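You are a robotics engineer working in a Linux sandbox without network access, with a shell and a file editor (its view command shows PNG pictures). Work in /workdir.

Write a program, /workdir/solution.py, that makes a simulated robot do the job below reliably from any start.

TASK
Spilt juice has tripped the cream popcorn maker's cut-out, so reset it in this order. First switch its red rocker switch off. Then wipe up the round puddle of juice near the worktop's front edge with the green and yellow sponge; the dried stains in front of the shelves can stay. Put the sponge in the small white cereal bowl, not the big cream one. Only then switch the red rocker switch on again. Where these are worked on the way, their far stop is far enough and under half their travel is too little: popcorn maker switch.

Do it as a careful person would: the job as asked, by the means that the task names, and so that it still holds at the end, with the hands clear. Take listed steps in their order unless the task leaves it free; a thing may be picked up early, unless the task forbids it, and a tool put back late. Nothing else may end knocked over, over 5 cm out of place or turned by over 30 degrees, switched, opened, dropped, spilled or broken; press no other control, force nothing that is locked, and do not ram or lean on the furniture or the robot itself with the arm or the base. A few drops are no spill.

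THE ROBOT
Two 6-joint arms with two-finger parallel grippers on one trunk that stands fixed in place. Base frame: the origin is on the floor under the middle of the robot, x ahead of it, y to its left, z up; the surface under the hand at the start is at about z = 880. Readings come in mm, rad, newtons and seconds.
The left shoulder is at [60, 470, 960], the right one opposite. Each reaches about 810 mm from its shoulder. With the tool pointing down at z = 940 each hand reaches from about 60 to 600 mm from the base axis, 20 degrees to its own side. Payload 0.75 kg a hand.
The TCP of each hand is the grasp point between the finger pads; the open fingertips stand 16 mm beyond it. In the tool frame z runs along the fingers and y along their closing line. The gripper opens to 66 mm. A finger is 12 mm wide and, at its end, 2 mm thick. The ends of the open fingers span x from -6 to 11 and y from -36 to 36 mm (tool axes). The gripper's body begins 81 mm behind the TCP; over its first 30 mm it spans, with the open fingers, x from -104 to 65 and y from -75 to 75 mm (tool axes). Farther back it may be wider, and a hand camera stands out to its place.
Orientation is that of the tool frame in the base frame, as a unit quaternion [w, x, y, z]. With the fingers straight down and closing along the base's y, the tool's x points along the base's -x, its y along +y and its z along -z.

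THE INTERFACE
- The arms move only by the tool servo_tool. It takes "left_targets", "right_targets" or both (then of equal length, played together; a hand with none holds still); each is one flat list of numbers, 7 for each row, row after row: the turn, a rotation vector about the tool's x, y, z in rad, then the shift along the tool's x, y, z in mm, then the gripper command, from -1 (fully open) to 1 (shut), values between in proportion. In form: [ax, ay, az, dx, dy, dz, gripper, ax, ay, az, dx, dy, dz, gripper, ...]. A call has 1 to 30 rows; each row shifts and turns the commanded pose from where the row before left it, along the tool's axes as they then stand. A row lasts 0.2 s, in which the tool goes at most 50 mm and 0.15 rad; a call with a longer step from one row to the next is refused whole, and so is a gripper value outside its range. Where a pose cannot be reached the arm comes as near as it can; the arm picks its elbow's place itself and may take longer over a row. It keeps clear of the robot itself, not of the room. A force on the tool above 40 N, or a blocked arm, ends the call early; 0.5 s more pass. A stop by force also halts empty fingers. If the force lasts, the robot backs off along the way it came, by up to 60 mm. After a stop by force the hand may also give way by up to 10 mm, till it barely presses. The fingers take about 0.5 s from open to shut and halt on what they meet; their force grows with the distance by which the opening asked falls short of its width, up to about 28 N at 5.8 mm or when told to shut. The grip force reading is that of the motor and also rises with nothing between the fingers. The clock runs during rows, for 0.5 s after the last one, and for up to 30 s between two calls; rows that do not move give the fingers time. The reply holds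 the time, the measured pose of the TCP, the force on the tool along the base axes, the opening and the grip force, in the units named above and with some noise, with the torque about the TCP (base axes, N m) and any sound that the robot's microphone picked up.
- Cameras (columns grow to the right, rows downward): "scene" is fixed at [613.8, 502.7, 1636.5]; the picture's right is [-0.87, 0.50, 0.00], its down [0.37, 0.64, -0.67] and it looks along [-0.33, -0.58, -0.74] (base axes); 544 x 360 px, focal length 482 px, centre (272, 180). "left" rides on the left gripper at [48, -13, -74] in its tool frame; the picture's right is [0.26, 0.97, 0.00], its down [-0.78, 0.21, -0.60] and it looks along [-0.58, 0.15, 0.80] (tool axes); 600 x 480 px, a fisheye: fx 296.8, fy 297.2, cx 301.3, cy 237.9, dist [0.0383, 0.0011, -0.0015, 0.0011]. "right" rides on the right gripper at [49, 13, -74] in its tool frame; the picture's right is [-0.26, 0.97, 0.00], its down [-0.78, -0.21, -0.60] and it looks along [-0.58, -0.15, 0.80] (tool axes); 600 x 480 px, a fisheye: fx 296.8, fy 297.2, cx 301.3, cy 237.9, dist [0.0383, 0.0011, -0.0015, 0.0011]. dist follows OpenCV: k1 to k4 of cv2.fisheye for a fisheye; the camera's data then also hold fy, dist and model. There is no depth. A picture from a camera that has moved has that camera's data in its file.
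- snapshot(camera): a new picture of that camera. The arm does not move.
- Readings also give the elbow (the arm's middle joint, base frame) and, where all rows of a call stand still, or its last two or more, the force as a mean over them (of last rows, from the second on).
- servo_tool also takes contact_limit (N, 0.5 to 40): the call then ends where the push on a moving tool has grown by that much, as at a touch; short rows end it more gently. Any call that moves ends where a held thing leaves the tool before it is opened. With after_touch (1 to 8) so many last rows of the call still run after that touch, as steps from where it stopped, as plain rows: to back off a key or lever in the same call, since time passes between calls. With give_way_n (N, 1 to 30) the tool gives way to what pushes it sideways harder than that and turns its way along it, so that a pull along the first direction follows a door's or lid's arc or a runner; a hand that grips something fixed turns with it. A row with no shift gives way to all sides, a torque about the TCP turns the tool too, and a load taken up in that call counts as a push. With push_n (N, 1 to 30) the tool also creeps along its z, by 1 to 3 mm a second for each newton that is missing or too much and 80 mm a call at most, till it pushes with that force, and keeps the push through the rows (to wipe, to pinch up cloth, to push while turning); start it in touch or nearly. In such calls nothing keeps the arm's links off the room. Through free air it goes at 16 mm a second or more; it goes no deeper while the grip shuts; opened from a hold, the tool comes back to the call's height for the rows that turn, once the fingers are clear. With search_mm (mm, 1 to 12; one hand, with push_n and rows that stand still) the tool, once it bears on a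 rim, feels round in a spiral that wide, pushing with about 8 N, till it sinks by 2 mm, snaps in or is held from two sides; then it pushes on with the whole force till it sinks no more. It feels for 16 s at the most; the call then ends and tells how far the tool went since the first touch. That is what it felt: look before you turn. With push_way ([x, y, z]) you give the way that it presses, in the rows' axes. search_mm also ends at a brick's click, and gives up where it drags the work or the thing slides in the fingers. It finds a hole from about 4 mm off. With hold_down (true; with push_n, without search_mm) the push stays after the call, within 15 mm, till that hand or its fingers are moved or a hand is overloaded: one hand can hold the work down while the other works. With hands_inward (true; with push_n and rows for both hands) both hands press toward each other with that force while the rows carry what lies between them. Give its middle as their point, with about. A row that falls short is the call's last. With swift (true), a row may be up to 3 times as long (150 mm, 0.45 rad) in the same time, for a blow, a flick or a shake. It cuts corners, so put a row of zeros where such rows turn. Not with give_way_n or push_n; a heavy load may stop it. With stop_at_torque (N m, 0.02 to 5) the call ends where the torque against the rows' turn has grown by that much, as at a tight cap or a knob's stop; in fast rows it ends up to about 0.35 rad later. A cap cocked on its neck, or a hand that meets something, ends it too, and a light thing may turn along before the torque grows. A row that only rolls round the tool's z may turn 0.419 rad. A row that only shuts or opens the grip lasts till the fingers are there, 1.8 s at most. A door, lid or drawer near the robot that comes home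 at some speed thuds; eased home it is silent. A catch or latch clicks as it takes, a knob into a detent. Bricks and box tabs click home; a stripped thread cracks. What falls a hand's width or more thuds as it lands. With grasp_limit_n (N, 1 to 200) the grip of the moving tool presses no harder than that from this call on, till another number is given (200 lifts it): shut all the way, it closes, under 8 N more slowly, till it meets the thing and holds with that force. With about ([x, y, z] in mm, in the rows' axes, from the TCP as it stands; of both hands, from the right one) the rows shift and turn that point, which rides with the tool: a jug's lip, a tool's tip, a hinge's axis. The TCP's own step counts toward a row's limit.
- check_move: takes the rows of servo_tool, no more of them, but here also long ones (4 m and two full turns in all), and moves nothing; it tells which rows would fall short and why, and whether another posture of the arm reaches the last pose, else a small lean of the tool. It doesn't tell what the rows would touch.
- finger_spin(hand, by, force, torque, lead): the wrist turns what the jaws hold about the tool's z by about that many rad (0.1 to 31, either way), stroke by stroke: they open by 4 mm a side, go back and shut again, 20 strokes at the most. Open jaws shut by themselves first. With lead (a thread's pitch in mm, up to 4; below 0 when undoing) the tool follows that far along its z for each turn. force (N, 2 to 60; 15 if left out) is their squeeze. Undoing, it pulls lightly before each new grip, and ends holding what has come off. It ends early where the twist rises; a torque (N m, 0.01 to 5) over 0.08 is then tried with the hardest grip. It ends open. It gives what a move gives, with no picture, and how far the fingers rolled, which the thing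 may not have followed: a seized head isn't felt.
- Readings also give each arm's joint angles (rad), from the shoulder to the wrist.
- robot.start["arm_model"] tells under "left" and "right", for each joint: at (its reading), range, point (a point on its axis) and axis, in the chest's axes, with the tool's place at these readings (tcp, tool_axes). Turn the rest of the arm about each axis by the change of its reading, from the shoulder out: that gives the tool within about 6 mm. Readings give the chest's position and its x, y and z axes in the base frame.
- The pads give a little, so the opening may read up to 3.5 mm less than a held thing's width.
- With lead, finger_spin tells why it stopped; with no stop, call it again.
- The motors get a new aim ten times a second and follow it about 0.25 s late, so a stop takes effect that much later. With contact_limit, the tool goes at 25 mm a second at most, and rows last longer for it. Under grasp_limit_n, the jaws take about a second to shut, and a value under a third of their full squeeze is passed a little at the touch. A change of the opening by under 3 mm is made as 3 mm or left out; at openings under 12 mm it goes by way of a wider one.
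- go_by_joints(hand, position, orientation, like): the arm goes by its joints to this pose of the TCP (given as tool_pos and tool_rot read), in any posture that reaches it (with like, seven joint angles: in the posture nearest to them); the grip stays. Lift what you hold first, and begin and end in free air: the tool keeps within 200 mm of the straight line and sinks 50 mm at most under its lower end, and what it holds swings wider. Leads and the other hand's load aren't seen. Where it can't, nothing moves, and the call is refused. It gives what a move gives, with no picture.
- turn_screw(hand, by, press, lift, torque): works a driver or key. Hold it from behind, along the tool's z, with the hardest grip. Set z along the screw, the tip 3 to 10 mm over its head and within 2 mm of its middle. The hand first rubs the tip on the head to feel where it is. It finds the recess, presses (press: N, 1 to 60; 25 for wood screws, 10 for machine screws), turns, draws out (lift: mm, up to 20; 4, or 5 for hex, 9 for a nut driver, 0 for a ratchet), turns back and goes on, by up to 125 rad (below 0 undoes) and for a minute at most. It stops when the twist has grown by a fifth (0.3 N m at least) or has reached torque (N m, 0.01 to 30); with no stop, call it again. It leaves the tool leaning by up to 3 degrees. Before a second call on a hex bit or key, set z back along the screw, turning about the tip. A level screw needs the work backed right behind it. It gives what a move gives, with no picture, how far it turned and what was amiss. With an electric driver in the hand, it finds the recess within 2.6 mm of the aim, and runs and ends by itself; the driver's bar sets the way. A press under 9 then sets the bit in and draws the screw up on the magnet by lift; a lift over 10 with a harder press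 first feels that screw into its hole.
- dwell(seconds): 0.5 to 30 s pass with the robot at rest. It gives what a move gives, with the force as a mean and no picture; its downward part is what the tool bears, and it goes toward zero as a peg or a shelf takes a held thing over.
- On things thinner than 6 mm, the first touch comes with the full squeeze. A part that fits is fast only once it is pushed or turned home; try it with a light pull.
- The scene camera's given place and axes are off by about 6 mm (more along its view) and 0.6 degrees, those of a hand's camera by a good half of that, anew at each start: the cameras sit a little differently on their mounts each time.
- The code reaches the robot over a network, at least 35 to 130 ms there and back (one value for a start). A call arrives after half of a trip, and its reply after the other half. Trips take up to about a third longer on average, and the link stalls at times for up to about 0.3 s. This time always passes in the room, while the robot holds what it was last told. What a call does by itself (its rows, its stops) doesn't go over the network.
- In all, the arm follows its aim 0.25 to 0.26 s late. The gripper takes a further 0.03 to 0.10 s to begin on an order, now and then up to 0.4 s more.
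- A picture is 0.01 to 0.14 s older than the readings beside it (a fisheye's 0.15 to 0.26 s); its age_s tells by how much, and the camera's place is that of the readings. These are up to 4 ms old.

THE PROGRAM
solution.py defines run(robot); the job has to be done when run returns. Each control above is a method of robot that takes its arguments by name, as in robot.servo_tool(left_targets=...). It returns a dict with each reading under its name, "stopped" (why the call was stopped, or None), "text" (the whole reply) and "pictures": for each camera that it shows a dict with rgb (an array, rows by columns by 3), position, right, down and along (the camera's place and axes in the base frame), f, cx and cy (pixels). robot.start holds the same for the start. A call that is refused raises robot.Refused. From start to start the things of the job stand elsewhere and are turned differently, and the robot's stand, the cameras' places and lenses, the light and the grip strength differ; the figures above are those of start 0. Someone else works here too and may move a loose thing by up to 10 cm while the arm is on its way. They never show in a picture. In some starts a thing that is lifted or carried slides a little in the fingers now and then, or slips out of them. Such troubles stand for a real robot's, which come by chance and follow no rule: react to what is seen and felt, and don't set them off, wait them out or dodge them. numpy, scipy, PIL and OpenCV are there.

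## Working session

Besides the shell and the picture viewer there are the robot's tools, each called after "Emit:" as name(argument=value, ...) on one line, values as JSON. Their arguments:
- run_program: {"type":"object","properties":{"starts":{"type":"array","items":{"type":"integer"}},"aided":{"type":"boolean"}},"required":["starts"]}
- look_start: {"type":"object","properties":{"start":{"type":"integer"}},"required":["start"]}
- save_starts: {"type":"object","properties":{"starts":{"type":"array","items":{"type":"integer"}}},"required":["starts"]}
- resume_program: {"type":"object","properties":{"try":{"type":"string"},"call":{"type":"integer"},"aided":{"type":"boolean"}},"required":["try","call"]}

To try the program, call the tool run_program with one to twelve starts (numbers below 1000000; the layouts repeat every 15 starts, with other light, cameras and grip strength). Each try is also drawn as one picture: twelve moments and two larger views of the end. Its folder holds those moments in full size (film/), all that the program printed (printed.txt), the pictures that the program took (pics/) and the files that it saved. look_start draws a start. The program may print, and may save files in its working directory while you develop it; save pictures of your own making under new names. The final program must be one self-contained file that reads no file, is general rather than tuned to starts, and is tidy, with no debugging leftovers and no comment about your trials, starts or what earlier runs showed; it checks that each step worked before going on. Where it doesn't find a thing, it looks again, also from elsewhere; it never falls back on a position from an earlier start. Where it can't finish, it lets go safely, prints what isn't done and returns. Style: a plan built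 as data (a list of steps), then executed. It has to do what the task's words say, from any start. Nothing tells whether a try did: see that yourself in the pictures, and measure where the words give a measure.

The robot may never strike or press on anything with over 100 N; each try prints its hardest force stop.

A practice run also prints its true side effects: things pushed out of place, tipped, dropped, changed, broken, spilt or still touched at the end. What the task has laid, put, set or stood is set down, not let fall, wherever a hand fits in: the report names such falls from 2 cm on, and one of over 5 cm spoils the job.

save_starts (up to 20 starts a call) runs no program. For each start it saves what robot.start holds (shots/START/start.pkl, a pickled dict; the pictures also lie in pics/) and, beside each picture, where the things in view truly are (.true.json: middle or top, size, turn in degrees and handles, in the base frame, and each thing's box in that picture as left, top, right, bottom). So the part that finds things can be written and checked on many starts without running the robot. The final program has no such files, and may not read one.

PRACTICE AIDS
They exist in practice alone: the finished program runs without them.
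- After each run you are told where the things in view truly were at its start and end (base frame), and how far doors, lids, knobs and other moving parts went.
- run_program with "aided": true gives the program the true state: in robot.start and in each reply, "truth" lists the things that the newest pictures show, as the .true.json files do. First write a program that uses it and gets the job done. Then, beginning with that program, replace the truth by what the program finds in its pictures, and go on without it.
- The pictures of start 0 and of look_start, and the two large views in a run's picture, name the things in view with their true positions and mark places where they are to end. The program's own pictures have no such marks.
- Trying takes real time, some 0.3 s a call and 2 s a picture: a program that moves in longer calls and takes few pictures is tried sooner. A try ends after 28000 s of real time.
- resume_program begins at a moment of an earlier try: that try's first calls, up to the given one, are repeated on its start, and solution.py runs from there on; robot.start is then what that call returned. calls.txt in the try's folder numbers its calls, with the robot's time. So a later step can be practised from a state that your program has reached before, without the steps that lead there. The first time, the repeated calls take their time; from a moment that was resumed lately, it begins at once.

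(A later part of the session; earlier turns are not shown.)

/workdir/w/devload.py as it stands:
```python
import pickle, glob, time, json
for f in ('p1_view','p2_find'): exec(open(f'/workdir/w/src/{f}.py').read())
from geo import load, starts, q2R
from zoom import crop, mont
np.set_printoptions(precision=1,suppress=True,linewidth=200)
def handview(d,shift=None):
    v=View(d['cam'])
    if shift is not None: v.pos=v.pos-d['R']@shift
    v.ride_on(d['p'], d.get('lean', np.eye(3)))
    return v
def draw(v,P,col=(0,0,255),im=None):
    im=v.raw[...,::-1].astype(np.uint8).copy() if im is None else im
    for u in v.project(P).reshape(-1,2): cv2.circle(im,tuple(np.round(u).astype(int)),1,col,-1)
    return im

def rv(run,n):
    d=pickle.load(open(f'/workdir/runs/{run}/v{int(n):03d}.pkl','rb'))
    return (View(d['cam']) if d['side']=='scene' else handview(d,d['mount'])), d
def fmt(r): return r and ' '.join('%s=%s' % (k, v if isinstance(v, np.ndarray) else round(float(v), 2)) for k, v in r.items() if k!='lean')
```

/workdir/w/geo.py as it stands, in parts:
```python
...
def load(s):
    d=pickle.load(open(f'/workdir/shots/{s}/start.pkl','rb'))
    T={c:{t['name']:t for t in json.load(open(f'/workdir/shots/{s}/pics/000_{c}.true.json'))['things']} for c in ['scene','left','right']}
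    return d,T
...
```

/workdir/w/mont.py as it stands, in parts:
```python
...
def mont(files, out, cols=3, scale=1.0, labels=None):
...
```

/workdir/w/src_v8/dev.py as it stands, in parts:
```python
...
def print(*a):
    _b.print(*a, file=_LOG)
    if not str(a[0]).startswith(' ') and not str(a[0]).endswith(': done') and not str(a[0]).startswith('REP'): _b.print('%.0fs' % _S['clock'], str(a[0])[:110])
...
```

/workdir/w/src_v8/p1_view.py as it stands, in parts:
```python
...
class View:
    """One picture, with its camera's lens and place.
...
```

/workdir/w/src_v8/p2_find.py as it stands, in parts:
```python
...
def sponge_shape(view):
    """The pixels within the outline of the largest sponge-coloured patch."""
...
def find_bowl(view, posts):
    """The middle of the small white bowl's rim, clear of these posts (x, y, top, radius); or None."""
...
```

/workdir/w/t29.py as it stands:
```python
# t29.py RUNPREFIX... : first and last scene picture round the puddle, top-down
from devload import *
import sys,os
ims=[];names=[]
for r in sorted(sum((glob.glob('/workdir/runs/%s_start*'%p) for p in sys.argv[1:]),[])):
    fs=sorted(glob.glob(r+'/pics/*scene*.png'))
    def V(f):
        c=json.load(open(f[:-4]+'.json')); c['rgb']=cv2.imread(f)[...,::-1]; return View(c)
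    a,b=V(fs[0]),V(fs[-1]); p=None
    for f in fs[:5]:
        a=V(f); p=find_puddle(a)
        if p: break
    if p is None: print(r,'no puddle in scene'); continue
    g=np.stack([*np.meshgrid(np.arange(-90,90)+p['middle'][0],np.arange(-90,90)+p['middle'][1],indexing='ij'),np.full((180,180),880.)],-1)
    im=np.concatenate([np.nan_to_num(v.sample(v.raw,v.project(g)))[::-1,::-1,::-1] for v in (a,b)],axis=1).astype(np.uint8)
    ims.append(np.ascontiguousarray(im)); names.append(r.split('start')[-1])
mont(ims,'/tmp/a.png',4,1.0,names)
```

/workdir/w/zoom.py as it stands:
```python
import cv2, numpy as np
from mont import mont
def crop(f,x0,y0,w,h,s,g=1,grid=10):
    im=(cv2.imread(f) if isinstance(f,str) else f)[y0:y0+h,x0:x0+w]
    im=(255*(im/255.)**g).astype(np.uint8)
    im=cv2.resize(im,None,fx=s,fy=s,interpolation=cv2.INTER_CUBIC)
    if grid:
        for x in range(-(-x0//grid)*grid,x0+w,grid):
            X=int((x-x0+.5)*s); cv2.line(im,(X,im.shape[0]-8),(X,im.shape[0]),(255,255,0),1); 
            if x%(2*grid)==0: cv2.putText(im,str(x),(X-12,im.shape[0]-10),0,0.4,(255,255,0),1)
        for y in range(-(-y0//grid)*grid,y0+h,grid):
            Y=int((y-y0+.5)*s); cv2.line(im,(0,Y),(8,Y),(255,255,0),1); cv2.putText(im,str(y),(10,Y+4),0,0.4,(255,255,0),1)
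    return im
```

Emit:
run_program(starts=[97,98,99,100,101,102,103,104,135,136,137,141], aided=false)

```text
start 97: the program ran to its end; ended at 271 s after 191 calls; force stops 0; side effects: none; picture: runs/058_start97/film.png
truly, at the start (base frame, mm): popcorn maker switch middle [622.0, -60.0, 932.0], turned to 12.0 degrees (shut -12.0, open 12.0); sponge middle [351.0, -141.0, 896.0]; cereal bowl middle [596.0, 129.0, 914.0], turned -15.0 degrees; dispenser knob middle [468.0, -356.0, 1031.0], turned to -0.0 degrees (shut 0.0, open 360.0); cereal dispenser middle [530.0, -373.0, 1060.0], turned -105.0 degrees; popcorn maker hood middle [700.0, -19.0, 1117.0], turned 180.0 degrees; jar lid middle [600.0, 370.0, 972.0], turned -80.0 degrees
truly, at the end (base frame, mm): popcorn maker switch middle [625.0, -55.0, 932.0], turned to 12.0 degrees (shut -12.0, open 12.0); sponge middle [597.0, 128.0, 921.0]; cereal bowl middle [596.0, 129.0, 914.0], turned -15.0 degrees; dispenser knob middle [468.0, -356.0, 1031.0], turned to -0.0 degrees (shut 0.0, open 360.0); dispenser lid middle [520.0, -370.0, 1259.0], turned -105.0 degrees; cereal dispenser middle [530.0, -373.0, 1060.0], turned -105.0 degrees; jar lid middle [600.0, 370.0, 972.0], turned -80.0 degrees; popping corn jar middle [600.0, 370.0, 927.0], turned -80.0 degrees
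truly, parts that move: popcorn maker switch turns from -12 (shut) to 12 (open) degrees: 12 at the start, -12 to 12 on the way, 12 at the end; dispenser knob turns from 0 (shut) to 360 (open) degrees: -0 at the start, -0 to -0 on the way, -0 at the end; dial turns from 0 (shut) to 355 (open) degrees: 0 at the start, 0 to 0 on the way, 0 at the end; top right pantry counter drawer slides from 0 (shut) to 705 (open) mm: 0 at the start, 0 to 0 on the way, 0 at the end
find the switch, the puddle, the sponge and the bowl: done
switch the popcorn maker off: done
wipe up the puddle: done
put the sponge in the cereal bowl: done
switch the popcorn maker on: done

start 98: the program ran to its end; ended at 264 s after 180 calls; force stops 0; side effects: none; picture: runs/058_start98/film.png
truly, at the start (base frame, mm): popcorn maker switch middle [622.0, -60.0, 932.0], turned to 12.0 degrees (shut -12.0, open 12.0); sponge middle [381.0, -172.0, 896.0]; cereal bowl middle [635.0, 167.0, 914.0], turned -109.0 degrees; dispenser knob middle [468.0, -356.0, 1031.0], turned to -0.0 degrees (shut 0.0, open 360.0); dispenser lid middle [520.0, -370.0, 1259.0], turned -105.0 degrees; cereal dispenser middle [530.0, -373.0, 1060.0], turned -105.0 degrees; popcorn maker hood middle [700.0, -19.0, 1117.0], turned -180.0 degrees
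truly, at the end (base frame, mm): popcorn maker switch middle [625.0, -55.0, 932.0], turned to 12.0 degrees (shut -12.0, open 12.0); sponge middle [637.0, 167.0, 921.0]; cereal bowl middle [635.0, 167.0, 914.0], turned -109.0 degrees; dispenser knob middle [468.0, -356.0, 1031.0], turned to -0.0 degrees (shut 0.0, open 360.0); dispenser lid middle [520.0, -370.0, 1259.0], turned -105.0 degrees; cereal dispenser middle [530.0, -373.0, 1060.0], turned -105.0 degrees; jar lid middle [600.0, 370.0, 972.0], turned -80.0 degrees; popping corn jar middle [600.0, 370.0, 927.0], turned -80.0 degrees
truly, parts that move: popcorn maker switch turns from -12 (shut) to 12 (open) degrees: 12 at the start, -12 to 12 on the way, 12 at the end; dispenser knob turns from 0 (shut) to 360 (open) degrees: -0 at the start, -0 to -0 on the way, -0 at the end; dial turns from 0 (shut) to 355 (open) degrees: 0 at the start, 0 to 0 on the way, 0 at the end; top right pantry counter drawer slides from 0 (shut) to 705 (open) mm: 0 at the start, 0 to 0 on the way, 0 at the end
find the switch, the puddle, the sponge and the bowl: done
switch the popcorn maker off: done
wipe up the puddle: done
put the sponge in the cereal bowl: done
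switch the popcorn maker on: done

start 99: the program ran to its end; ended at 278 s after 191 calls; force stops 0; side effects: none; picture: runs/058_start99/film.png
truly, at the start (base frame, mm): popcorn maker switch middle [622.0, -110.0, 932.0], turned to 12.0 degrees (shut -12.0, open 12.0); sponge middle [408.0, -222.0, 896.0]; cereal bowl middle [597.0, 91.0, 914.0], turned 20.0 degrees; dispenser knob middle [468.0, -406.0, 1031.0], turned to -0.0 degrees (shut 0.0, open 360.0); dispenser lid middle [520.0, -420.0, 1259.0], turned -105.0 degrees; cereal dispenser middle [530.0, -423.0, 1060.0], turned -105.0 degrees; popcorn maker hood middle [700.0, -69.0, 1117.0], turned -180.0 degrees; jar lid middle [600.0, 320.0, 972.0], turned -80.0 degrees
truly, at the end (base frame, mm): popcorn maker switch middle [624.0, -106.0, 932.0], turned to 12.0 degrees (shut -12.0, open 12.0); sponge middle [600.0, 88.0, 921.0]; cereal bowl middle [597.0, 91.0, 914.0], turned 20.0 degrees; dispenser knob middle [468.0, -406.0, 1031.0], turned to -0.0 degrees (shut 0.0, open 360.0); jar lid middle [600.0, 320.0, 972.0], turned -80.0 degrees; cereal dispenser middle [530.0, -423.0, 1060.0], turned -105.0 degrees; popping corn jar middle [600.0, 320.0, 927.0], turned -80.0 degrees; popcorn maker hood middle [704.0, -68.0, 1117.0], turned 178.0 degrees
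truly, parts that move: popcorn maker switch turns from -12 (shut) to 12 (open) degrees: 12 at the start, -12 to 12 on the way, 12 at the end; dispenser knob turns from 0 (shut) to 360 (open) degrees: -0 at the start, -0 to -0 on the way, -0 at the end; dial turns from 0 (shut) to 355 (open) degrees: 0 at the start, 0 to 0 on the way, 0 at the end; top right pantry counter drawer slides from 0 (shut) to 705 (open) mm: 0 at the start, 0 to 0 on the way, 0 at the end
find the switch, the puddle, the sponge and the bowl: done
switch the popcorn maker off: done
wipe up the puddle: done
put the sponge in the cereal bowl: done
switch the popcorn maker on: done

start 100: the program ran to its end; ended at 272 s after 184 calls; force stops 0; side effects: none; picture: runs/058_start100/film.png
truly, at the start (base frame, mm): popcorn maker switch middle [572.0, -110.0, 932.0], turned to 12.0 degrees (shut -12.0, open 12.0); sponge middle [350.0, -223.0, 896.0]; cereal bowl middle [455.0, 138.0, 914.0], turned 35.0 degrees; dispenser knob middle [418.0, -406.0, 1031.0], turned to -0.0 degrees (shut 0.0, open 360.0); dispenser lid middle [470.0, -420.0, 1259.0], turned -105.0 degrees; cereal dispenser middle [480.0, -423.0, 1060.0], turned -105.0 degrees; popcorn maker hood middle [650.0, -69.0, 1117.0], turned -180.0 degrees; jar lid middle [550.0, 320.0, 972.0], turned -80.0 degrees; popcorn maker middle [648.0, -110.0, 971.0], turned -180.0 degrees; popping corn jar middle [550.0, 320.0, 927.0], turned -80.0 degrees
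truly, at the end (base frame, mm): popcorn maker switch middle [574.0, -112.0, 932.0], turned to 12.0 degrees (shut -12.0, open 12.0); sponge middle [446.0, 134.0, 923.0]; cereal bowl middle [455.0, 138.0, 914.0], turned 35.0 degrees; dispenser knob middle [418.0, -406.0, 1031.0], turned to -0.0 degrees (shut 0.0, open 360.0); dispenser lid middle [470.0, -420.0, 1259.0], turned -105.0 degrees; cereal dispenser middle [480.0, -423.0, 1060.0], turned -105.0 degrees; jar lid middle [550.0, 320.0, 972.0], turned -80.0 degrees; popping corn jar middle [550.0, 320.0, 927.0], turned -80.0 degrees; popcorn maker hood middle [651.0, -70.0, 1117.0], turned -179.0 degrees; popcorn maker middle [650.0, -111.0, 971.0], turned -179.0 degrees
truly, parts that move: popcorn maker switch turns from -12 (shut) to 12 (open) degrees: 12 at the start, -12 to 12 on the way, 12 at the end; dispenser knob turns from 0 (shut) to 360 (open) degrees: -0 at the start, -0 to -0 on the way, -0 at the end; dial turns from 0 (shut) to 355 (open) degrees: 0 at the start, 0 to 0 on the way, 0 at the end
find the switch, the puddle, the sponge and the bowl: done
switch the popcorn maker off: done
wipe up the puddle: done
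put the sponge in the cereal bowl: done
switch the popcorn maker on: done

start 101: the program ran to its end; ended at 259 s after 182 calls; force stops 0; side effects: none; picture: runs/058_start101/film.png
truly, at the start (base frame, mm): popcorn maker switch middle [572.0, -60.0, 932.0], turned to 12.0 degrees (shut -12.0, open 12.0); sponge middle [384.0, -108.0, 896.0]; cereal bowl middle [346.0, 246.0, 914.0], turned 123.0 degrees; dispenser knob middle [415.0, -360.0, 1031.0], turned to -0.0 degrees (shut 0.0, open 360.0); dispenser lid middle [468.0, -373.0, 1259.0], turned -103.0 degrees; cereal dispenser middle [477.0, -375.0, 1060.0], turned -103.0 degrees; popcorn maker hood middle [650.0, -19.0, 1117.0], turned 180.0 degrees; jar lid middle [550.0, 370.0, 972.0], turned -80.0 degrees; popping corn jar middle [550.0, 370.0, 927.0], turned -80.0 degrees; popcorn maker middle [648.0, -60.0, 971.0], turned 180.0 degrees
truly, at the end (base frame, mm): popcorn maker switch middle [572.0, -60.0, 932.0], turned to 12.0 degrees (shut -12.0, open 12.0); sponge middle [348.0, 239.0, 921.0]; cereal bowl middle [346.0, 246.0, 914.0], turned 123.0 degrees; dispenser knob middle [415.0, -360.0, 1031.0], turned to -0.0 degrees (shut 0.0, open 360.0); dispenser lid middle [468.0, -373.0, 1259.0], turned -103.0 degrees; cereal dispenser middle [477.0, -375.0, 1060.0], turned -103.0 degrees; jar lid middle [550.0, 370.0, 972.0], turned -80.0 degrees; popping corn jar middle [550.0, 370.0, 927.0], turned -80.0 degrees; popcorn maker hood middle [651.0, -20.0, 1117.0], turned -180.0 degrees; popcorn maker middle [649.0, -60.0, 971.0], turned -180.0 degrees
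truly, parts that move: popcorn maker switch turns from -12 (shut) to 12 (open) degrees: 12 at the start, -12 to 12 on the way, 12 at the end; dispenser knob turns from 0 (shut) to 360 (open) degrees: -0 at the start, -0 to -0 on the way, -0 at the end; dial turns from 0 (shut) to 355 (open) degrees: 0 at the start, 0 to 0 on the way, 0 at the end
find the switch, the puddle, the sponge and the bowl: done
switch the popcorn maker off: done
wipe up the puddle: done
put the sponge in the cereal bowl: done
switch the popcorn maker on: done

start 102: the program ran to its end; ended at 204 s after 141 calls; force stops 0; side effects: none; picture: runs/058_start102/film.png
truly, at the start (base frame, mm): popcorn maker switch middle [572.0, -110.0, 932.0], turned to 12.0 degrees (shut -12.0, open 12.0); sponge middle [297.0, -146.0, 896.0]; cereal bowl middle [548.0, 160.0, 914.0], turned -80.0 degrees; dispenser knob middle [418.0, -406.0, 1031.0], turned to -0.0 degrees (shut 0.0, open 360.0); cereal dispenser middle [480.0, -423.0, 1060.0], turned -105.0 degrees; popcorn maker hood middle [650.0, -69.0, 1117.0], turned -180.0 degrees; popcorn maker middle [648.0, -110.0, 971.0], turned -180.0 degrees; jar lid middle [550.0, 320.0, 972.0], turned -80.0 degrees; popping corn jar middle [550.0, 320.0, 927.0], turned -80.0 degrees
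truly, at the end (base frame, mm): popcorn maker switch middle [573.0, -111.0, 932.0], turned to 12.0 degrees (shut -12.0, open 12.0); sponge middle [551.0, 155.0, 921.0]; cereal bowl middle [548.0, 160.0, 914.0], turned -80.0 degrees; dispenser knob middle [418.0, -406.0, 1031.0], turned to -0.0 degrees (shut 0.0, open 360.0); jar lid middle [550.0, 320.0, 972.0], turned -80.0 degrees; cereal dispenser middle [480.0, -423.0, 1060.0], turned -105.0 degrees; popping corn jar middle [550.0, 320.0, 927.0], turned -80.0 degrees; popcorn maker hood middle [651.0, -70.0, 1117.0], turned -179.0 degrees; popcorn maker middle [650.0, -110.0, 971.0], turned -179.0 degrees
truly, parts that move: popcorn maker switch turns from -12 (shut) to 12 (open) degrees: 12 at the start, -12 to 12 on the way, 12 at the end; dispenser knob turns from 0 (shut) to 360 (open) degrees: -0 at the start, -0 to -0 on the way, -0 at the end; dial turns from 0 (shut) to 355 (open) degrees: 0 at the start, 0 to 0 on the way, 0 at the end
find the switch, the puddle, the sponge and the bowl: done
switch the popcorn maker off: done
wipe up the puddle: done
put the sponge in the cereal bowl: done
switch the popcorn maker on: done

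start 103: the program ran to its end; ended at 259 s after 183 calls; force stops 0; side effects: none; picture: runs/058_start103/film.png
truly, at the start (base frame, mm): popcorn maker switch middle [572.0, -110.0, 932.0], turned to 12.0 degrees (shut -12.0, open 12.0); sponge middle [287.0, -143.0, 896.0]; cereal bowl middle [495.0, 163.0, 914.0], turned 36.0 degrees; dispenser knob middle [418.0, -406.0, 1031.0], turned to -0.0 degrees (shut 0.0, open 360.0); jar lid middle [550.0, 320.0, 972.0], turned -80.0 degrees; popcorn maker hood middle [650.0, -69.0, 1117.0], turned 180.0 degrees; cereal dispenser middle [480.0, -423.0, 1060.0], turned -105.0 degrees; popping corn jar middle [550.0, 320.0, 927.0], turned -80.0 degrees; popcorn maker middle [648.0, -110.0, 971.0], turned 180.0 degrees
truly, at the end (base frame, mm): popcorn maker switch middle [574.0, -111.0, 932.0], turned to 12.0 degrees (shut -12.0, open 12.0); sponge middle [493.0, 165.0, 921.0]; cereal bowl middle [495.0, 163.0, 914.0], turned 36.0 degrees; dispenser knob middle [418.0, -406.0, 1031.0], turned to -0.0 degrees (shut 0.0, open 360.0); cereal dispenser middle [480.0, -423.0, 1060.0], turned -105.0 degrees; jar lid middle [550.0, 320.0, 972.0], turned -80.0 degrees; popping corn jar middle [550.0, 320.0, 927.0], turned -80.0 degrees; popcorn maker hood middle [652.0, -70.0, 1117.0], turned -180.0 degrees; popcorn maker middle [651.0, -110.0, 971.0], turned -180.0 degrees
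truly, parts that move: popcorn maker switch turns from -12 (shut) to 12 (open) degrees: 12 at the start, -12 to 12 on the way, 12 at the end; dispenser knob turns from 0 (shut) to 360 (open) degrees: -0 at the start, -0 to -0 on the way, -0 at the end; dial turns from 0 (shut) to 355 (open) degrees: 0 at the start, 0 to 0 on the way, 0 at the end
find the switch, the puddle, the sponge and the bowl: done
switch the popcorn maker off: done
wipe up the puddle: done
put the sponge in the cereal bowl: done
switch the popcorn maker on: done

start 104: the program ran to its end; ended at 284 s after 189 calls; force stops 0; side effects: none; picture: runs/058_start104/film.png
truly, at the start (base frame, mm): popcorn maker switch middle [572.0, -160.0, 932.0], turned to 12.0 degrees (shut -12.0, open 12.0); sponge middle [274.0, -213.0, 896.0]; cereal bowl middle [468.0, 124.0, 914.0], turned -110.0 degrees; dispenser knob middle [418.0, -456.0, 1031.0], turned to -0.0 degrees (shut 0.0, open 360.0); cereal dispenser middle [480.0, -473.0, 1060.0], turned -105.0 degrees; popcorn maker hood middle [650.0, -119.0, 1117.0], turned -180.0 degrees; popping corn jar middle [550.0, 270.0, 927.0], turned -80.0 degrees; popcorn maker middle [648.0, -160.0, 971.0], turned -180.0 degrees
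truly, at the end (base frame, mm): popcorn maker switch middle [574.0, -161.0, 932.0], turned to 12.0 degrees (shut -12.0, open 12.0); sponge middle [442.0, 68.0, 921.0]; cereal bowl middle [443.0, 67.0, 914.0], turned -110.0 degrees; dispenser knob middle [418.0, -456.0, 1031.0], turned to -0.0 degrees (shut 0.0, open 360.0); jar lid middle [550.0, 270.0, 972.0], turned -80.0 degrees; cereal dispenser middle [480.0, -473.0, 1060.0], turned -105.0 degrees; popping corn jar middle [550.0, 270.0, 927.0], turned -80.0 degrees; popcorn maker hood middle [652.0, -120.0, 1117.0], turned -180.0 degrees; popcorn maker middle [651.0, -160.0, 971.0], turned -180.0 degrees
truly, parts that move: popcorn maker switch turns from -12 (shut) to 12 (open) degrees: 12 at the start, -12 to 12 on the way, 12 at the end; dispenser knob turns from 0 (shut) to 360 (open) degrees: -0 at the start, -0 to -0 on the way, -0 at the end; dial turns from 0 (shut) to 355 (open) degrees: 0 at the start, 0 to 0 on the way, 0 at the end; top right pantry counter drawer slides from 0 (shut) to 705 (open) mm: 0 at the start, 0 to 0 on the way, 0 at the end; right pantry counter cupboard door turns from 0 (shut) to 94 (open) degrees: 0 at the start, 0 to 0 on the way, 0 at the end; second right pantry counter drawer slides from 0 (shut) to 705 (open) mm: 0 at the start, 0 to 0 on the way, 0 at the end
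find the switch, the puddle, the sponge and the bowl: done
switch the popcorn maker off: done
wipe up the puddle: done
put the sponge in the cereal bowl: done
switch the popcorn maker on: done

start 135: the program ran to its end; ended at 338 s after 231 calls; force stops 0; side effects: none; picture: runs/058_start135/film.png
truly, at the start (base frame, mm): popcorn maker switch middle [572.0, -110.0, 932.0], turned to 12.0 degrees (shut -12.0, open 12.0); sponge middle [431.0, -191.0, 896.0]; cereal bowl middle [465.0, 167.0, 914.0], turned -119.0 degrees; dispenser knob middle [418.0, -406.0, 1031.0], turned to -0.0 degrees (shut 0.0, open 360.0); dispenser lid middle [470.0, -420.0, 1259.0], turned -105.0 degrees; cereal dispenser middle [480.0, -423.0, 1060.0], turned -105.0 degrees; jar lid middle [550.0, 320.0, 972.0], turned -80.0 degrees; popcorn maker hood middle [650.0, -69.0, 1117.0], turned 180.0 degrees; popping corn jar middle [550.0, 320.0, 927.0], turned -80.0 degrees
truly, at the end (base frame, mm): popcorn maker switch middle [575.0, -106.0, 932.0], turned to 12.0 degrees (shut -12.0, open 12.0); sponge middle [464.0, 167.0, 921.0]; cereal bowl middle [465.0, 167.0, 914.0], turned -119.0 degrees; dispenser knob middle [418.0, -406.0, 1031.0], turned to -0.0 degrees (shut 0.0, open 360.0); dispenser lid middle [470.0, -420.0, 1259.0], turned -105.0 degrees; cereal dispenser middle [480.0, -423.0, 1060.0], turned -105.0 degrees; jar lid middle [550.0, 320.0, 972.0], turned -80.0 degrees; popping corn jar middle [550.0, 320.0, 927.0], turned -80.0 degrees; popcorn maker hood middle [655.0, -68.0, 1117.0], turned 178.0 degrees; popcorn maker middle [651.0, -108.0, 971.0], turned 178.0 degrees
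truly, parts that move: popcorn maker switch turns from -12 (shut) to 12 (open) degrees: 12 at the start, -12 to 12 on the way, 12 at the end; dispenser knob turns from 0 (shut) to 360 (open) degrees: -0 at the start, -0 to -0 on the way, -0 at the end; dial turns from 0 (shut) to 355 (open) degrees: 0 at the start, 0 to 0 on the way, 0 at the end; top right pantry counter drawer slides from 0 (shut) to 705 (open) mm: 0 at the start, 0 to 0 on the way, 0 at the end; second right pantry counter drawer slides from 0 (shut) to 705 (open) mm: 0 at the start, 0 to 0 on the way, 0 at the end
find the switch, the puddle, the sponge and the bowl: done
switch the popcorn maker off: done
wipe up the puddle: done
put the sponge in the cereal bowl: a finger has tipped the sponge
put the sponge in the cereal bowl: done
switch the popcorn maker on: done

start 136: the program ran to its end; ended at 281 s after 188 calls; force stops 0; side effects: none; picture: runs/058_start136/film.png
truly, at the start (base frame, mm): popcorn maker switch middle [622.0, -110.0, 932.0], turned to 12.0 degrees (shut -12.0, open 12.0); sponge middle [430.0, -160.0, 896.0]; cereal bowl middle [381.0, 197.0, 914.0], turned -132.0 degrees; dispenser knob middle [468.0, -406.0, 1031.0], turned to -0.0 degrees (shut 0.0, open 360.0); dispenser lid middle [520.0, -420.0, 1259.0], turned -105.0 degrees; cereal dispenser middle [530.0, -423.0, 1060.0], turned -105.0 degrees; jar lid middle [600.0, 320.0, 972.0], turned -80.0 degrees
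truly, at the end (base frame, mm): popcorn maker switch middle [625.0, -106.0, 932.0], turned to 12.0 degrees (shut -12.0, open 12.0); sponge middle [378.0, 195.0, 921.0]; cereal bowl middle [381.0, 197.0, 914.0], turned -132.0 degrees; dispenser knob middle [468.0, -406.0, 1031.0], turned to -0.0 degrees (shut 0.0, open 360.0); dispenser lid middle [520.0, -420.0, 1259.0], turned -105.0 degrees; cereal dispenser middle [530.0, -423.0, 1060.0], turned -105.0 degrees; jar lid middle [600.0, 320.0, 972.0], turned -80.0 degrees; popping corn jar middle [600.0, 320.0, 927.0], turned -80.0 degrees; popcorn maker hood middle [705.0, -68.0, 1117.0], turned 178.0 degrees
truly, parts that move: popcorn maker switch turns from -12 (shut) to 12 (open) degrees: 12 at the start, -12 to 12 on the way, 12 at the end; dispenser knob turns from 0 (shut) to 360 (open) degrees: -0 at the start, -0 to -0 on the way, -0 at the end; top right pantry counter drawer slides from 0 (shut) to 705 (open) mm: 0 at the start, 0 to 0 on the way, 0 at the end; dial turns from 0 (shut) to 355 (open) degrees: 0 at the start, 0 to 0 on the way, 0 at the end
find the switch, the puddle, the sponge and the bowl: done
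switch the popcorn maker off: done
wipe up the puddle: done
put the sponge in the cereal bowl: done
switch the popcorn maker on: done

start 137: the program ran to its end; ended at 328 s after 235 calls; force stops 0; side effects: none; picture: runs/058_start137/film.png
truly, at the start (base frame, mm): popcorn maker switch middle [572.0, -10.0, 932.0], turned to 12.0 degrees (shut -12.0, open 12.0); sponge middle [273.0, -66.0, 896.0]; cereal bowl middle [538.0, 230.0, 914.0], turned -141.0 degrees; dispenser knob middle [418.0, -306.0, 1031.0], turned to -0.0 degrees (shut 0.0, open 360.0); dispenser lid middle [470.0, -320.0, 1259.0], turned -105.0 degrees; cereal dispenser middle [480.0, -323.0, 1060.0], turned -105.0 degrees; popcorn maker hood middle [650.0, 31.0, 1117.0], turned 180.0 degrees; popcorn maker middle [648.0, -10.0, 971.0], turned 180.0 degrees; jar lid middle [550.0, 420.0, 972.0], turned -80.0 degrees
truly, at the end (base frame, mm): popcorn maker switch middle [574.0, -4.0, 932.0], turned to 11.9 degrees (shut -12.0, open 12.0); sponge middle [538.0, 231.0, 921.0]; cereal bowl middle [538.0, 230.0, 914.0], turned -141.0 degrees; dispenser knob middle [418.0, -306.0, 1031.0], turned to -0.0 degrees (shut 0.0, open 360.0); dispenser lid middle [470.0, -320.0, 1259.0], turned -105.0 degrees; cereal dispenser middle [480.0, -323.0, 1060.0], turned -105.0 degrees; jar lid middle [550.0, 420.0, 972.0], turned -80.0 degrees; popping corn jar middle [550.0, 420.0, 927.0], turned -80.0 degrees; popcorn maker hood middle [655.0, 33.0, 1117.0], turned 177.0 degrees
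truly, parts that move: popcorn maker switch turns from -12 (shut) to 12 (open) degrees: 12 at the start, -12 to 12 on the way, 11.9 at the end; dispenser knob turns from 0 (shut) to 360 (open) degrees: -0 at the start, -0 to -0 on the way, -0 at the end; dial turns from 0 (shut) to 355 (open) degrees: 0 at the start, 0 to 0 on the way, 0 at the end; top right pantry counter drawer slides from 0 (shut) to 705 (open) mm: 0 at the start, 0 to 0 on the way, 0 at the end; second right pantry counter drawer slides from 0 (shut) to 705 (open) mm: 0 at the start, 0 to 0 on the way, 0 at the end
find the switch, the puddle, the sponge and the bowl: done
switch the popcorn maker off: done
wipe up the puddle: done
put the sponge in the cereal bowl: not done yet
put the sponge in the cereal bowl: done
switch the popcorn maker on: done

start 141: the program ran to its end; ended at 209 s after 137 calls; force stops 0; side effects: none; picture: runs/058_start141/film.png
truly, at the start (base frame, mm): popcorn maker switch middle [622.0, -160.0, 932.0], turned to 12.0 degrees (shut -12.0, open 12.0); sponge middle [504.0, -210.0, 896.0]; cereal bowl middle [382.0, 69.0, 914.0], turned 1.0 degrees; dispenser knob middle [468.0, -456.0, 1031.0], turned to -0.0 degrees (shut 0.0, open 360.0); dispenser lid middle [520.0, -470.0, 1259.0], turned -105.0 degrees; cereal dispenser middle [530.0, -473.0, 1060.0], turned -105.0 degrees; jar lid middle [600.0, 270.0, 972.0], turned -80.0 degrees; popcorn maker hood middle [700.0, -119.0, 1117.0], turned 180.0 degrees; popping corn jar middle [600.0, 270.0, 927.0], turned -80.0 degrees; popcorn maker middle [698.0, -160.0, 971.0], turned 180.0 degrees
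truly, at the end (base frame, mm): popcorn maker switch middle [625.0, -158.0, 932.0], turned to 12.0 degrees (shut -12.0, open 12.0); sponge middle [377.0, 68.0, 921.0]; cereal bowl middle [382.0, 69.0, 914.0], turned 1.0 degrees; dispenser knob middle [468.0, -456.0, 1031.0], turned to -0.0 degrees (shut 0.0, open 360.0); jar lid middle [600.0, 270.0, 972.0], turned -80.0 degrees; dispenser lid middle [520.0, -470.0, 1259.0], turned -105.0 degrees; cereal dispenser middle [530.0, -473.0, 1060.0], turned -105.0 degrees; popping corn jar middle [600.0, 270.0, 927.0], turned -80.0 degrees; popcorn maker hood middle [704.0, -119.0, 1117.0], turned 179.0 degrees
truly, parts that move: popcorn maker switch turns from -12 (shut) to 12 (open) degrees: 12 at the start, -12 to 12 on the way, 12 at the end; dispenser knob turns from 0 (shut) to 360 (open) degrees: -0 at the start, -0 to -0 on the way, -0 at the end; dial turns from 0 (shut) to 355 (open) degrees: 0 at the start, 0 to 0 on the way, 0 at the end
find the switch, the puddle, the sponge and the bowl: done
switch the popcorn maker off: done
wipe up the puddle: done
put the sponge in the cereal bowl: done
switch the popcorn maker on: done
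```

```bash
cd /workdir/w && python3 t29.py 058; cp /tmp/a.png /tmp/puddles.png; cd ../runs; awk '$2>170 {printf "%s:%s:%s ", $1,$2,substr($4,1,2)}' 058_start137/calls.txt | cut -c1-1300; echo; ls 058_start137/pics | grep -v json | tail -34 | tr '\n' ' '; cd ../w; python3 - <<'EOF'
from devload import *
import os
print()
for f in sorted(glob.glob('/workdir/runs/058_start104/pics/*scene*.png')):
    c=json.load(open(f[:-4]+'.json')); c['rgb']=cv2.imread(f)[...,::-1]
    r=find_bowl(View(c),np.zeros((0,4))); print(os.path.basename(f)[:3], None if r is None else r[:2].round(), end='; ')
EOF
```

```text
/workdir/runs/058_start103 no puddle in scene
/workdir/runs/058_start136 no puddle in scene
118:170.4:dw 119:170.4:sn 120:173.4:se 121:173.5:sn 122:174.3:sn 123:174.5:sn 124:177.7:se 125:178.8:dw 126:178.8:sn 127:181.8:se 128:181.9:sn 129:182.7:sn 130:182.9:sn 131:184.1:dw 132:184.1:sn 133:185.3:dw 134:185.4:sn 135:188.1:se 136:189.2:dw 137:189.2:sn 138:191.9:se 139:194.6:se 140:195.7:dw 141:195.7:sn 142:198.3:se 143:200.8:se 144:201.9:dw 145:201.9:sn 146:204.3:se 147:207.0:se 148:208.0:dw 149:208.1:sn 150:210.4:se 151:212.6:se 152:213.6:dw 153:213.7:sn 154:215.6:se 155:217.8:se 156:218.8:dw 157:218.8:sn 158:220.8:se 159:221.0:sn 160:224.5:se 161:225.5:dw 162:225.6:sn 163:228.6:se 164:229.7:dw 165:229.7:sn 166:232.5:se 167:233.6:dw 168:233.6:sn 169:234.8:dw 170:234.8:sn 171:236.5:se 172:237.6:dw 173:237.6:sn 174:238.7:se 175:239.7:dw 176:239.8:sn 177:241.9:se 178:243.0:dw 179:243.0:sn 180:246.3:se 181:247.6:se 182:249.8:se 183:249.8:sn 184:252.7:se 185:257.3:se 186:258.3:dw 187:258.4:sn 188:258.4:sn 189:261.3:se 190:262.3:dw 191:262.4:sn 192:262.5:sn 193:265.5:se 194:266.5:dw 195:266.6:sn 196:266.7:sn 197:269.3:se 198:271.3:se 199:272.6:se 200:274.8:se 201:275.9:dw 202:275.9:sn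 203:278.1:se 204:279.1:dw 205:279.2:sn 206:281.8:se 207:282.8:dw 208:282.9:sn 209:285.9:se 210:285.9:sn 211:286.7:sn 212:290.8:se 213:291.8:dw 214:292.0:sn 215:294.9:se 216:295.9:dw 217:295.9:sn 

153_right.png 155_left.png 158_right.png 163_left.png 167_right.png 172_left.png 176_right.png 181_left.png 183_scene.png 186_left.png 189_left.png 193_left.png 195_left.png 198_left.png 201_left.png 204_left.png 209_scene.png 213_left.png 214_scene.png 217_left.png 218_scene.png 221_left.png 222_scene.png 228_left.png 231_left.png 235_left.png 237_scene.png 238_scene.png 241_right.png 244_right.png 247_right.png 251_right.png 254_right.png 262_right.png 
000 None; 011 [459. 128.]; 014 [459. 128.]; 020 [459. 128.]; 021 [459. 128.]; 029 [459. 128.]; 060 [459. 128.]; 061 [459. 128.]; 089 [459. 128.]; 097 [459. 128.]; 104 [459. 128.]; 105 [459. 128.]; 120 [459. 128.]; 123 [459. 128.]; 158 [459. 128.]; 163 None; 164 None; 168 None; 172 None; 176 None; 191 None; 192 None; 
```

View /tmp/puddles.png

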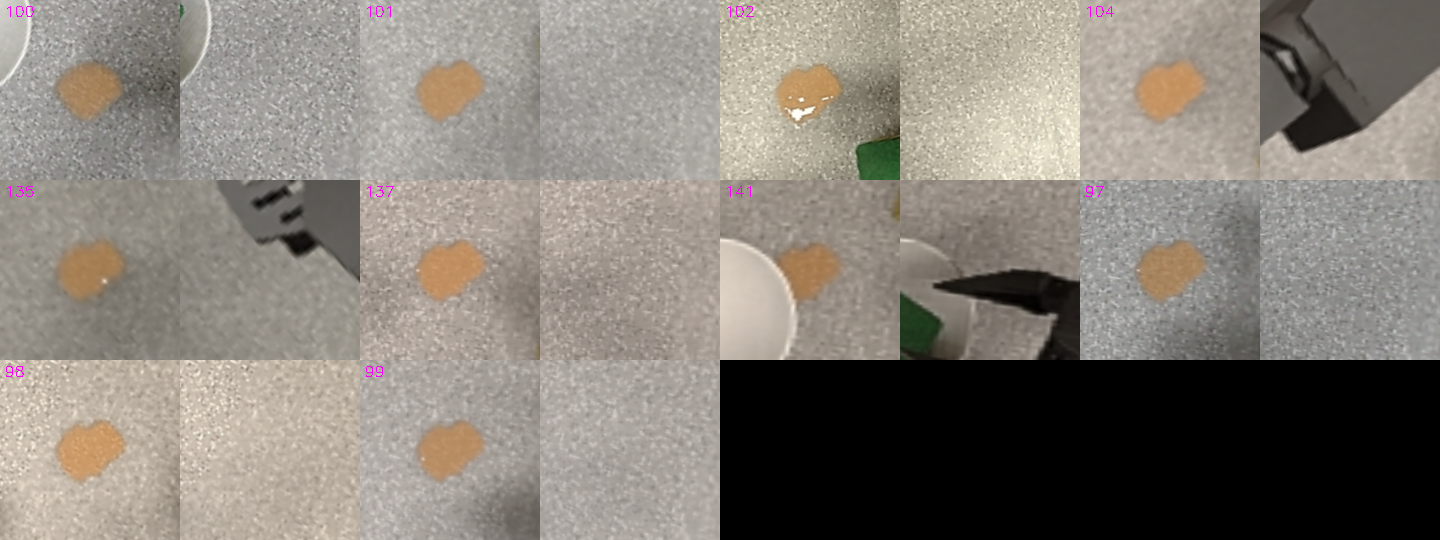

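View /workdir/runs/058_start137/film.png

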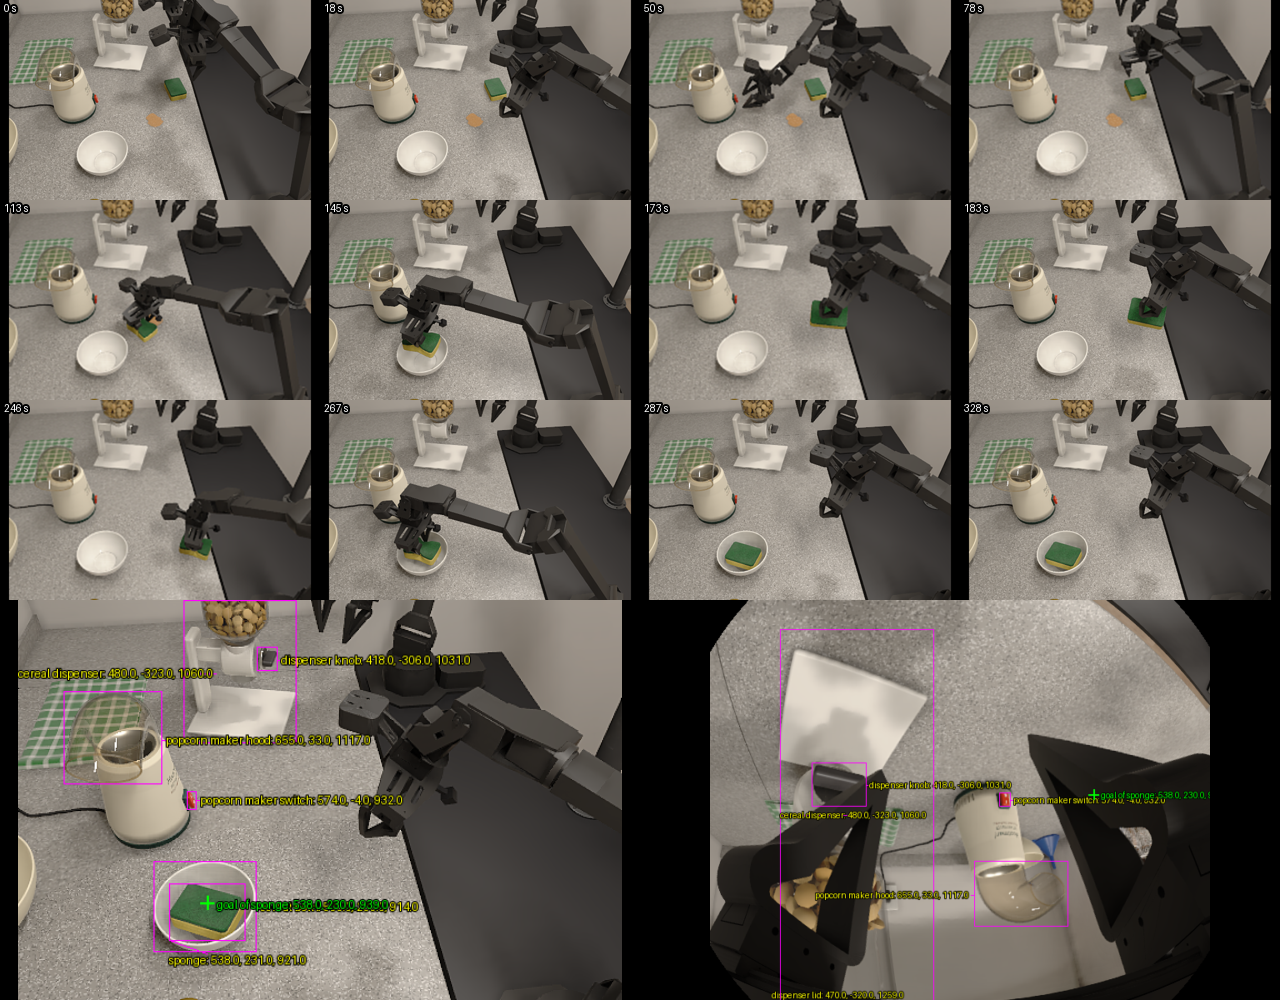

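```bash
cd /workdir/w && awk '$2>143 && $2<175 {printf "%s:%s:%s ", $1,$2,substr($4,1,2)}' ../runs/058_start137/calls.txt; echo; ls ../runs/058_start137/pics | grep -v json | awk '$0>"105" && $0<"155"' | tr '\n' ' '; cat > t31.py <<'EOF'
from devload import *
import sys,os
r=sys.argv[1]; ims=[];names=[];sh=[]
for n in sys.argv[2:]:
    f=glob.glob('/workdir/runs/%s/pics/%03d_*.png'%(r,int(n)))[0]
    c=json.load(open(f[:-4]+'.json')); c['rgb']=cv2.imread(f)[...,::-1]; v=View(c)
    s=sponge_shape(v); im=cv2.imread(f)
    cv2.drawContours(im,cv2.findContours(s.astype(np.uint8),cv2.RETR_EXTERNAL,cv2.CHAIN_APPROX_SIMPLE)[0],-1,(255,0,255),2)
    print(n,v.pos.round(),'area %.3f'%s.mean(), 'overlap with last %.2f'%((s&sh[-1]).mean()/sh[-1].mean()) if sh and sh[-1].shape==s.shape and sh[-1].any() else '')
    sh.append(s); ims.append(im); names.append(n)
mont(ims,'/tmp/a.png',len(ims),0.5,names)
EOF
```

```text
96:143.8:se 97:144.9:dw 98:144.9:sn 99:145.0:sn 100:147.8:se 101:148.9:dw 102:148.9:sn 103:149.0:sn 104:152.1:se 105:153.2:dw 106:153.2:sn 107:153.3:sn 108:156.0:se 109:158.2:se 110:159.9:se 111:162.3:se 112:163.3:dw 113:163.4:sn 114:165.7:se 115:166.7:dw 116:166.8:sn 117:169.3:se 118:170.4:dw 119:170.4:sn 120:173.4:se 121:173.5:sn 122:174.3:sn 123:174.5:sn 
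105_scene.png 110_right.png 112_scene.png 117_left.png 118_scene.png 121_left.png 122_scene.png 125_left.png 126_scene.png 133_left.png 136_left.png 139_left.png 142_scene.png 143_scene.png 144_scene.png 147_left.png 149_scene.png 150_scene.png 151_scene.png 153_right.png 
```

```bash
cd /workdir/w && python3 t31.py 058_start137 125 133 136 139 147
```

```text
125 [ 473.  250. 1032.] area 0.190 
133 [ 472.  250. 1029.] area 0.144 overlap with last 0.70
136 [ 473.  250. 1051.] area 0.141 overlap with last 0.85
139 [ 383.  295. 1134.] area 0.151 overlap with last 0.97
147 [ 382.  294. 1131.] area 0.151 overlap with last 0.97
```

View /tmp/a.png

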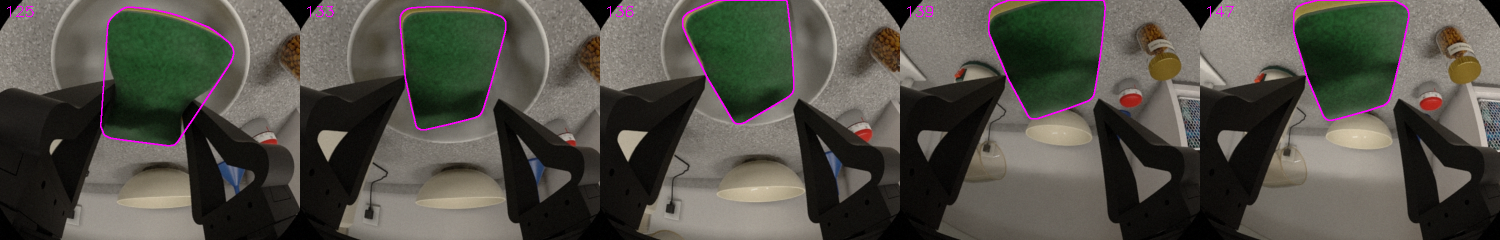

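```bash
cd /workdir/w && cat > t32.py <<'EOF'
# area ratio and overlap of the two looks of every release
from devload import *
import sys,os,pickle
from multiprocessing import Pool
def V(f):
    c=json.load(open(f[:-4]+'.json')); c['rgb']=cv2.imread(f)[...,::-1]; return View(c)
def one(r):
    out=[]
    fs=sorted(f for f in glob.glob(r+'/pics/*.png') if 'scene' not in f and '/000_' not in f)
    P=[np.array(json.load(open(f[:-4]+'.json'))['position']) for f in fs]; N=[int(os.path.basename(f)[:3]) for f in fs]
    for i in range(len(fs)-1):
        d=P[i+1]-P[i]
        if N[i+1]-N[i] in (3,4) and fs[i][-8:]==fs[i+1][-8:] and 10<d[2]<32 and np.hypot(*d[:2])<12 and P[i][2]<1110:
            a,b=sponge_shape(V(fs[i])),sponge_shape(V(fs[i+1]))
            if a.mean()<0.005: continue
            nxt=P[i+2]-P[i+1] if i+2<len(fs) else np.array([99,99,99])
            pinned=bool(np.hypot(*nxt[:2])<25 and nxt[2]<-8 and fs[i+2][-8:]==fs[i][-8:] and N[i+2]-N[i+1]<12)
            out.append((os.path.basename(r),N[i],round(d[2]),round(a.mean(),3),round(b.mean()/a.mean(),2),round((a&b).mean()/a.mean(),2),pinned))
    return out
rs=sorted(r for r in glob.glob('/workdir/runs/0[3-9]*_start*') if os.path.basename(r)[:3]>='032')
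with Pool(6) as p: res=sum(p.map(one,rs),[])
pickle.dump(res,open('/tmp/rel.pkl','wb'))
A=np.array([(r[4],r[5]) for r in res]); print(len(res))
print('hist area',np.histogram(A[:,0],[0,.6,.7,.75,.8,.85,.9,.95,1.05,9])[0]); print('hist overlap',np.histogram(A[:,1],[0,.6,.7,.75,.8,.85,.9,.95,1.05])[0])
for r in sorted(res,key=lambda r:r[4]):
    if (r[4]>0.8 or r[5]>0.77) and not (r[4]>0.95 and r[5]>0.92): print(*r)
EOF
python3 t32.py
```

```text
220
hist area [ 6 29 39 85 29  7  4 21  0]
hist overlap [12 48 60 65 15  1  4 15]
032_start1016 190 19 0.124 0.78 0.78 False
042_start110 117 20 0.112 0.78 0.78 False
051_start125 124 21 0.107 0.78 0.78 False
054_start95 121 20 0.125 0.78 0.78 False
057_start89 115 20 0.12 0.78 0.78 False
058_start135 117 20 0.124 0.78 0.78 False
034_start5 92 19 0.111 0.79 0.79 False
042_start108 122 20 0.12 0.79 0.78 False
051_start120 179 19 0.128 0.79 0.79 False
054_start93 179 18 0.128 0.79 0.78 False
058_start137 228 19 0.122 0.79 0.78 False
032_start1005 109 18 0.121 0.8 0.8 False
032_start1013 110 17 0.125 0.8 0.8 False
034_start3 84 18 0.137 0.8 0.79 False
051_start129 115 18 0.127 0.8 0.79 False
052_start80 168 18 0.14 0.8 0.79 False
057_start83 112 18 0.125 0.8 0.78 False
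032_start1016 131 20 0.123 0.81 0.76 False
051_start124 187 19 0.134 0.81 0.79 False
054_start88 120 18 0.115 0.81 0.8 False
054_start94 119 19 0.122 0.81 0.78 False
058_start102 127 21 0.114 0.81 0.73 False
058_start103 114 18 0.114 0.81 0.8 False
058_start104 113 16 0.111 0.81 0.81 False
032_start1012 109 22 0.116 0.82 0.73 False
042_start114 113 16 0.132 0.82 0.81 False
050_start66 153 31 0.122 0.82 0.5 False
051_start123 167 14 0.13 0.82 0.82 False
052_start78 111 17 0.113 0.82 0.81 False
055_start87 167 21 0.166 0.82 0.69 False
058_start98 111 19 0.114 0.82 0.78 False
058_start99 186 17 0.139 0.82 0.81 False
052_start78 175 16 0.124 0.83 0.82 False
051_start125 193 19 0.125 0.84 0.8 False
057_start91 135 20 0.186 0.85 0.73 False
051_start129 174 11 0.172 0.86 0.82 False
057_start91 139 22 0.158 0.86 0.77 False
042_start114 170 14 0.181 0.87 0.76 False
042_start109 180 21 0.186 0.89 0.78 False
057_start87 119 24 0.136 0.89 0.67 False
057_start96 130 16 0.199 0.89 0.81 False
051_start127 180 12 0.141 0.9 0.81 False
032_start69 176 10 0.159 0.92 0.74 False
048_start66 143 14 0.15 0.94 0.93 False
049_start66 143 14 0.15 0.94 0.93 False
033_start1012 185 17 0.157 0.95 0.78 False
032_start1014 172 12 0.15 0.96 0.81 False
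058_start137 133 22 0.144 0.98 0.85 False
052_start75 171 24 0.138 1.0 0.92 True
054_start88 193 22 0.121 1.02 0.75 False
```

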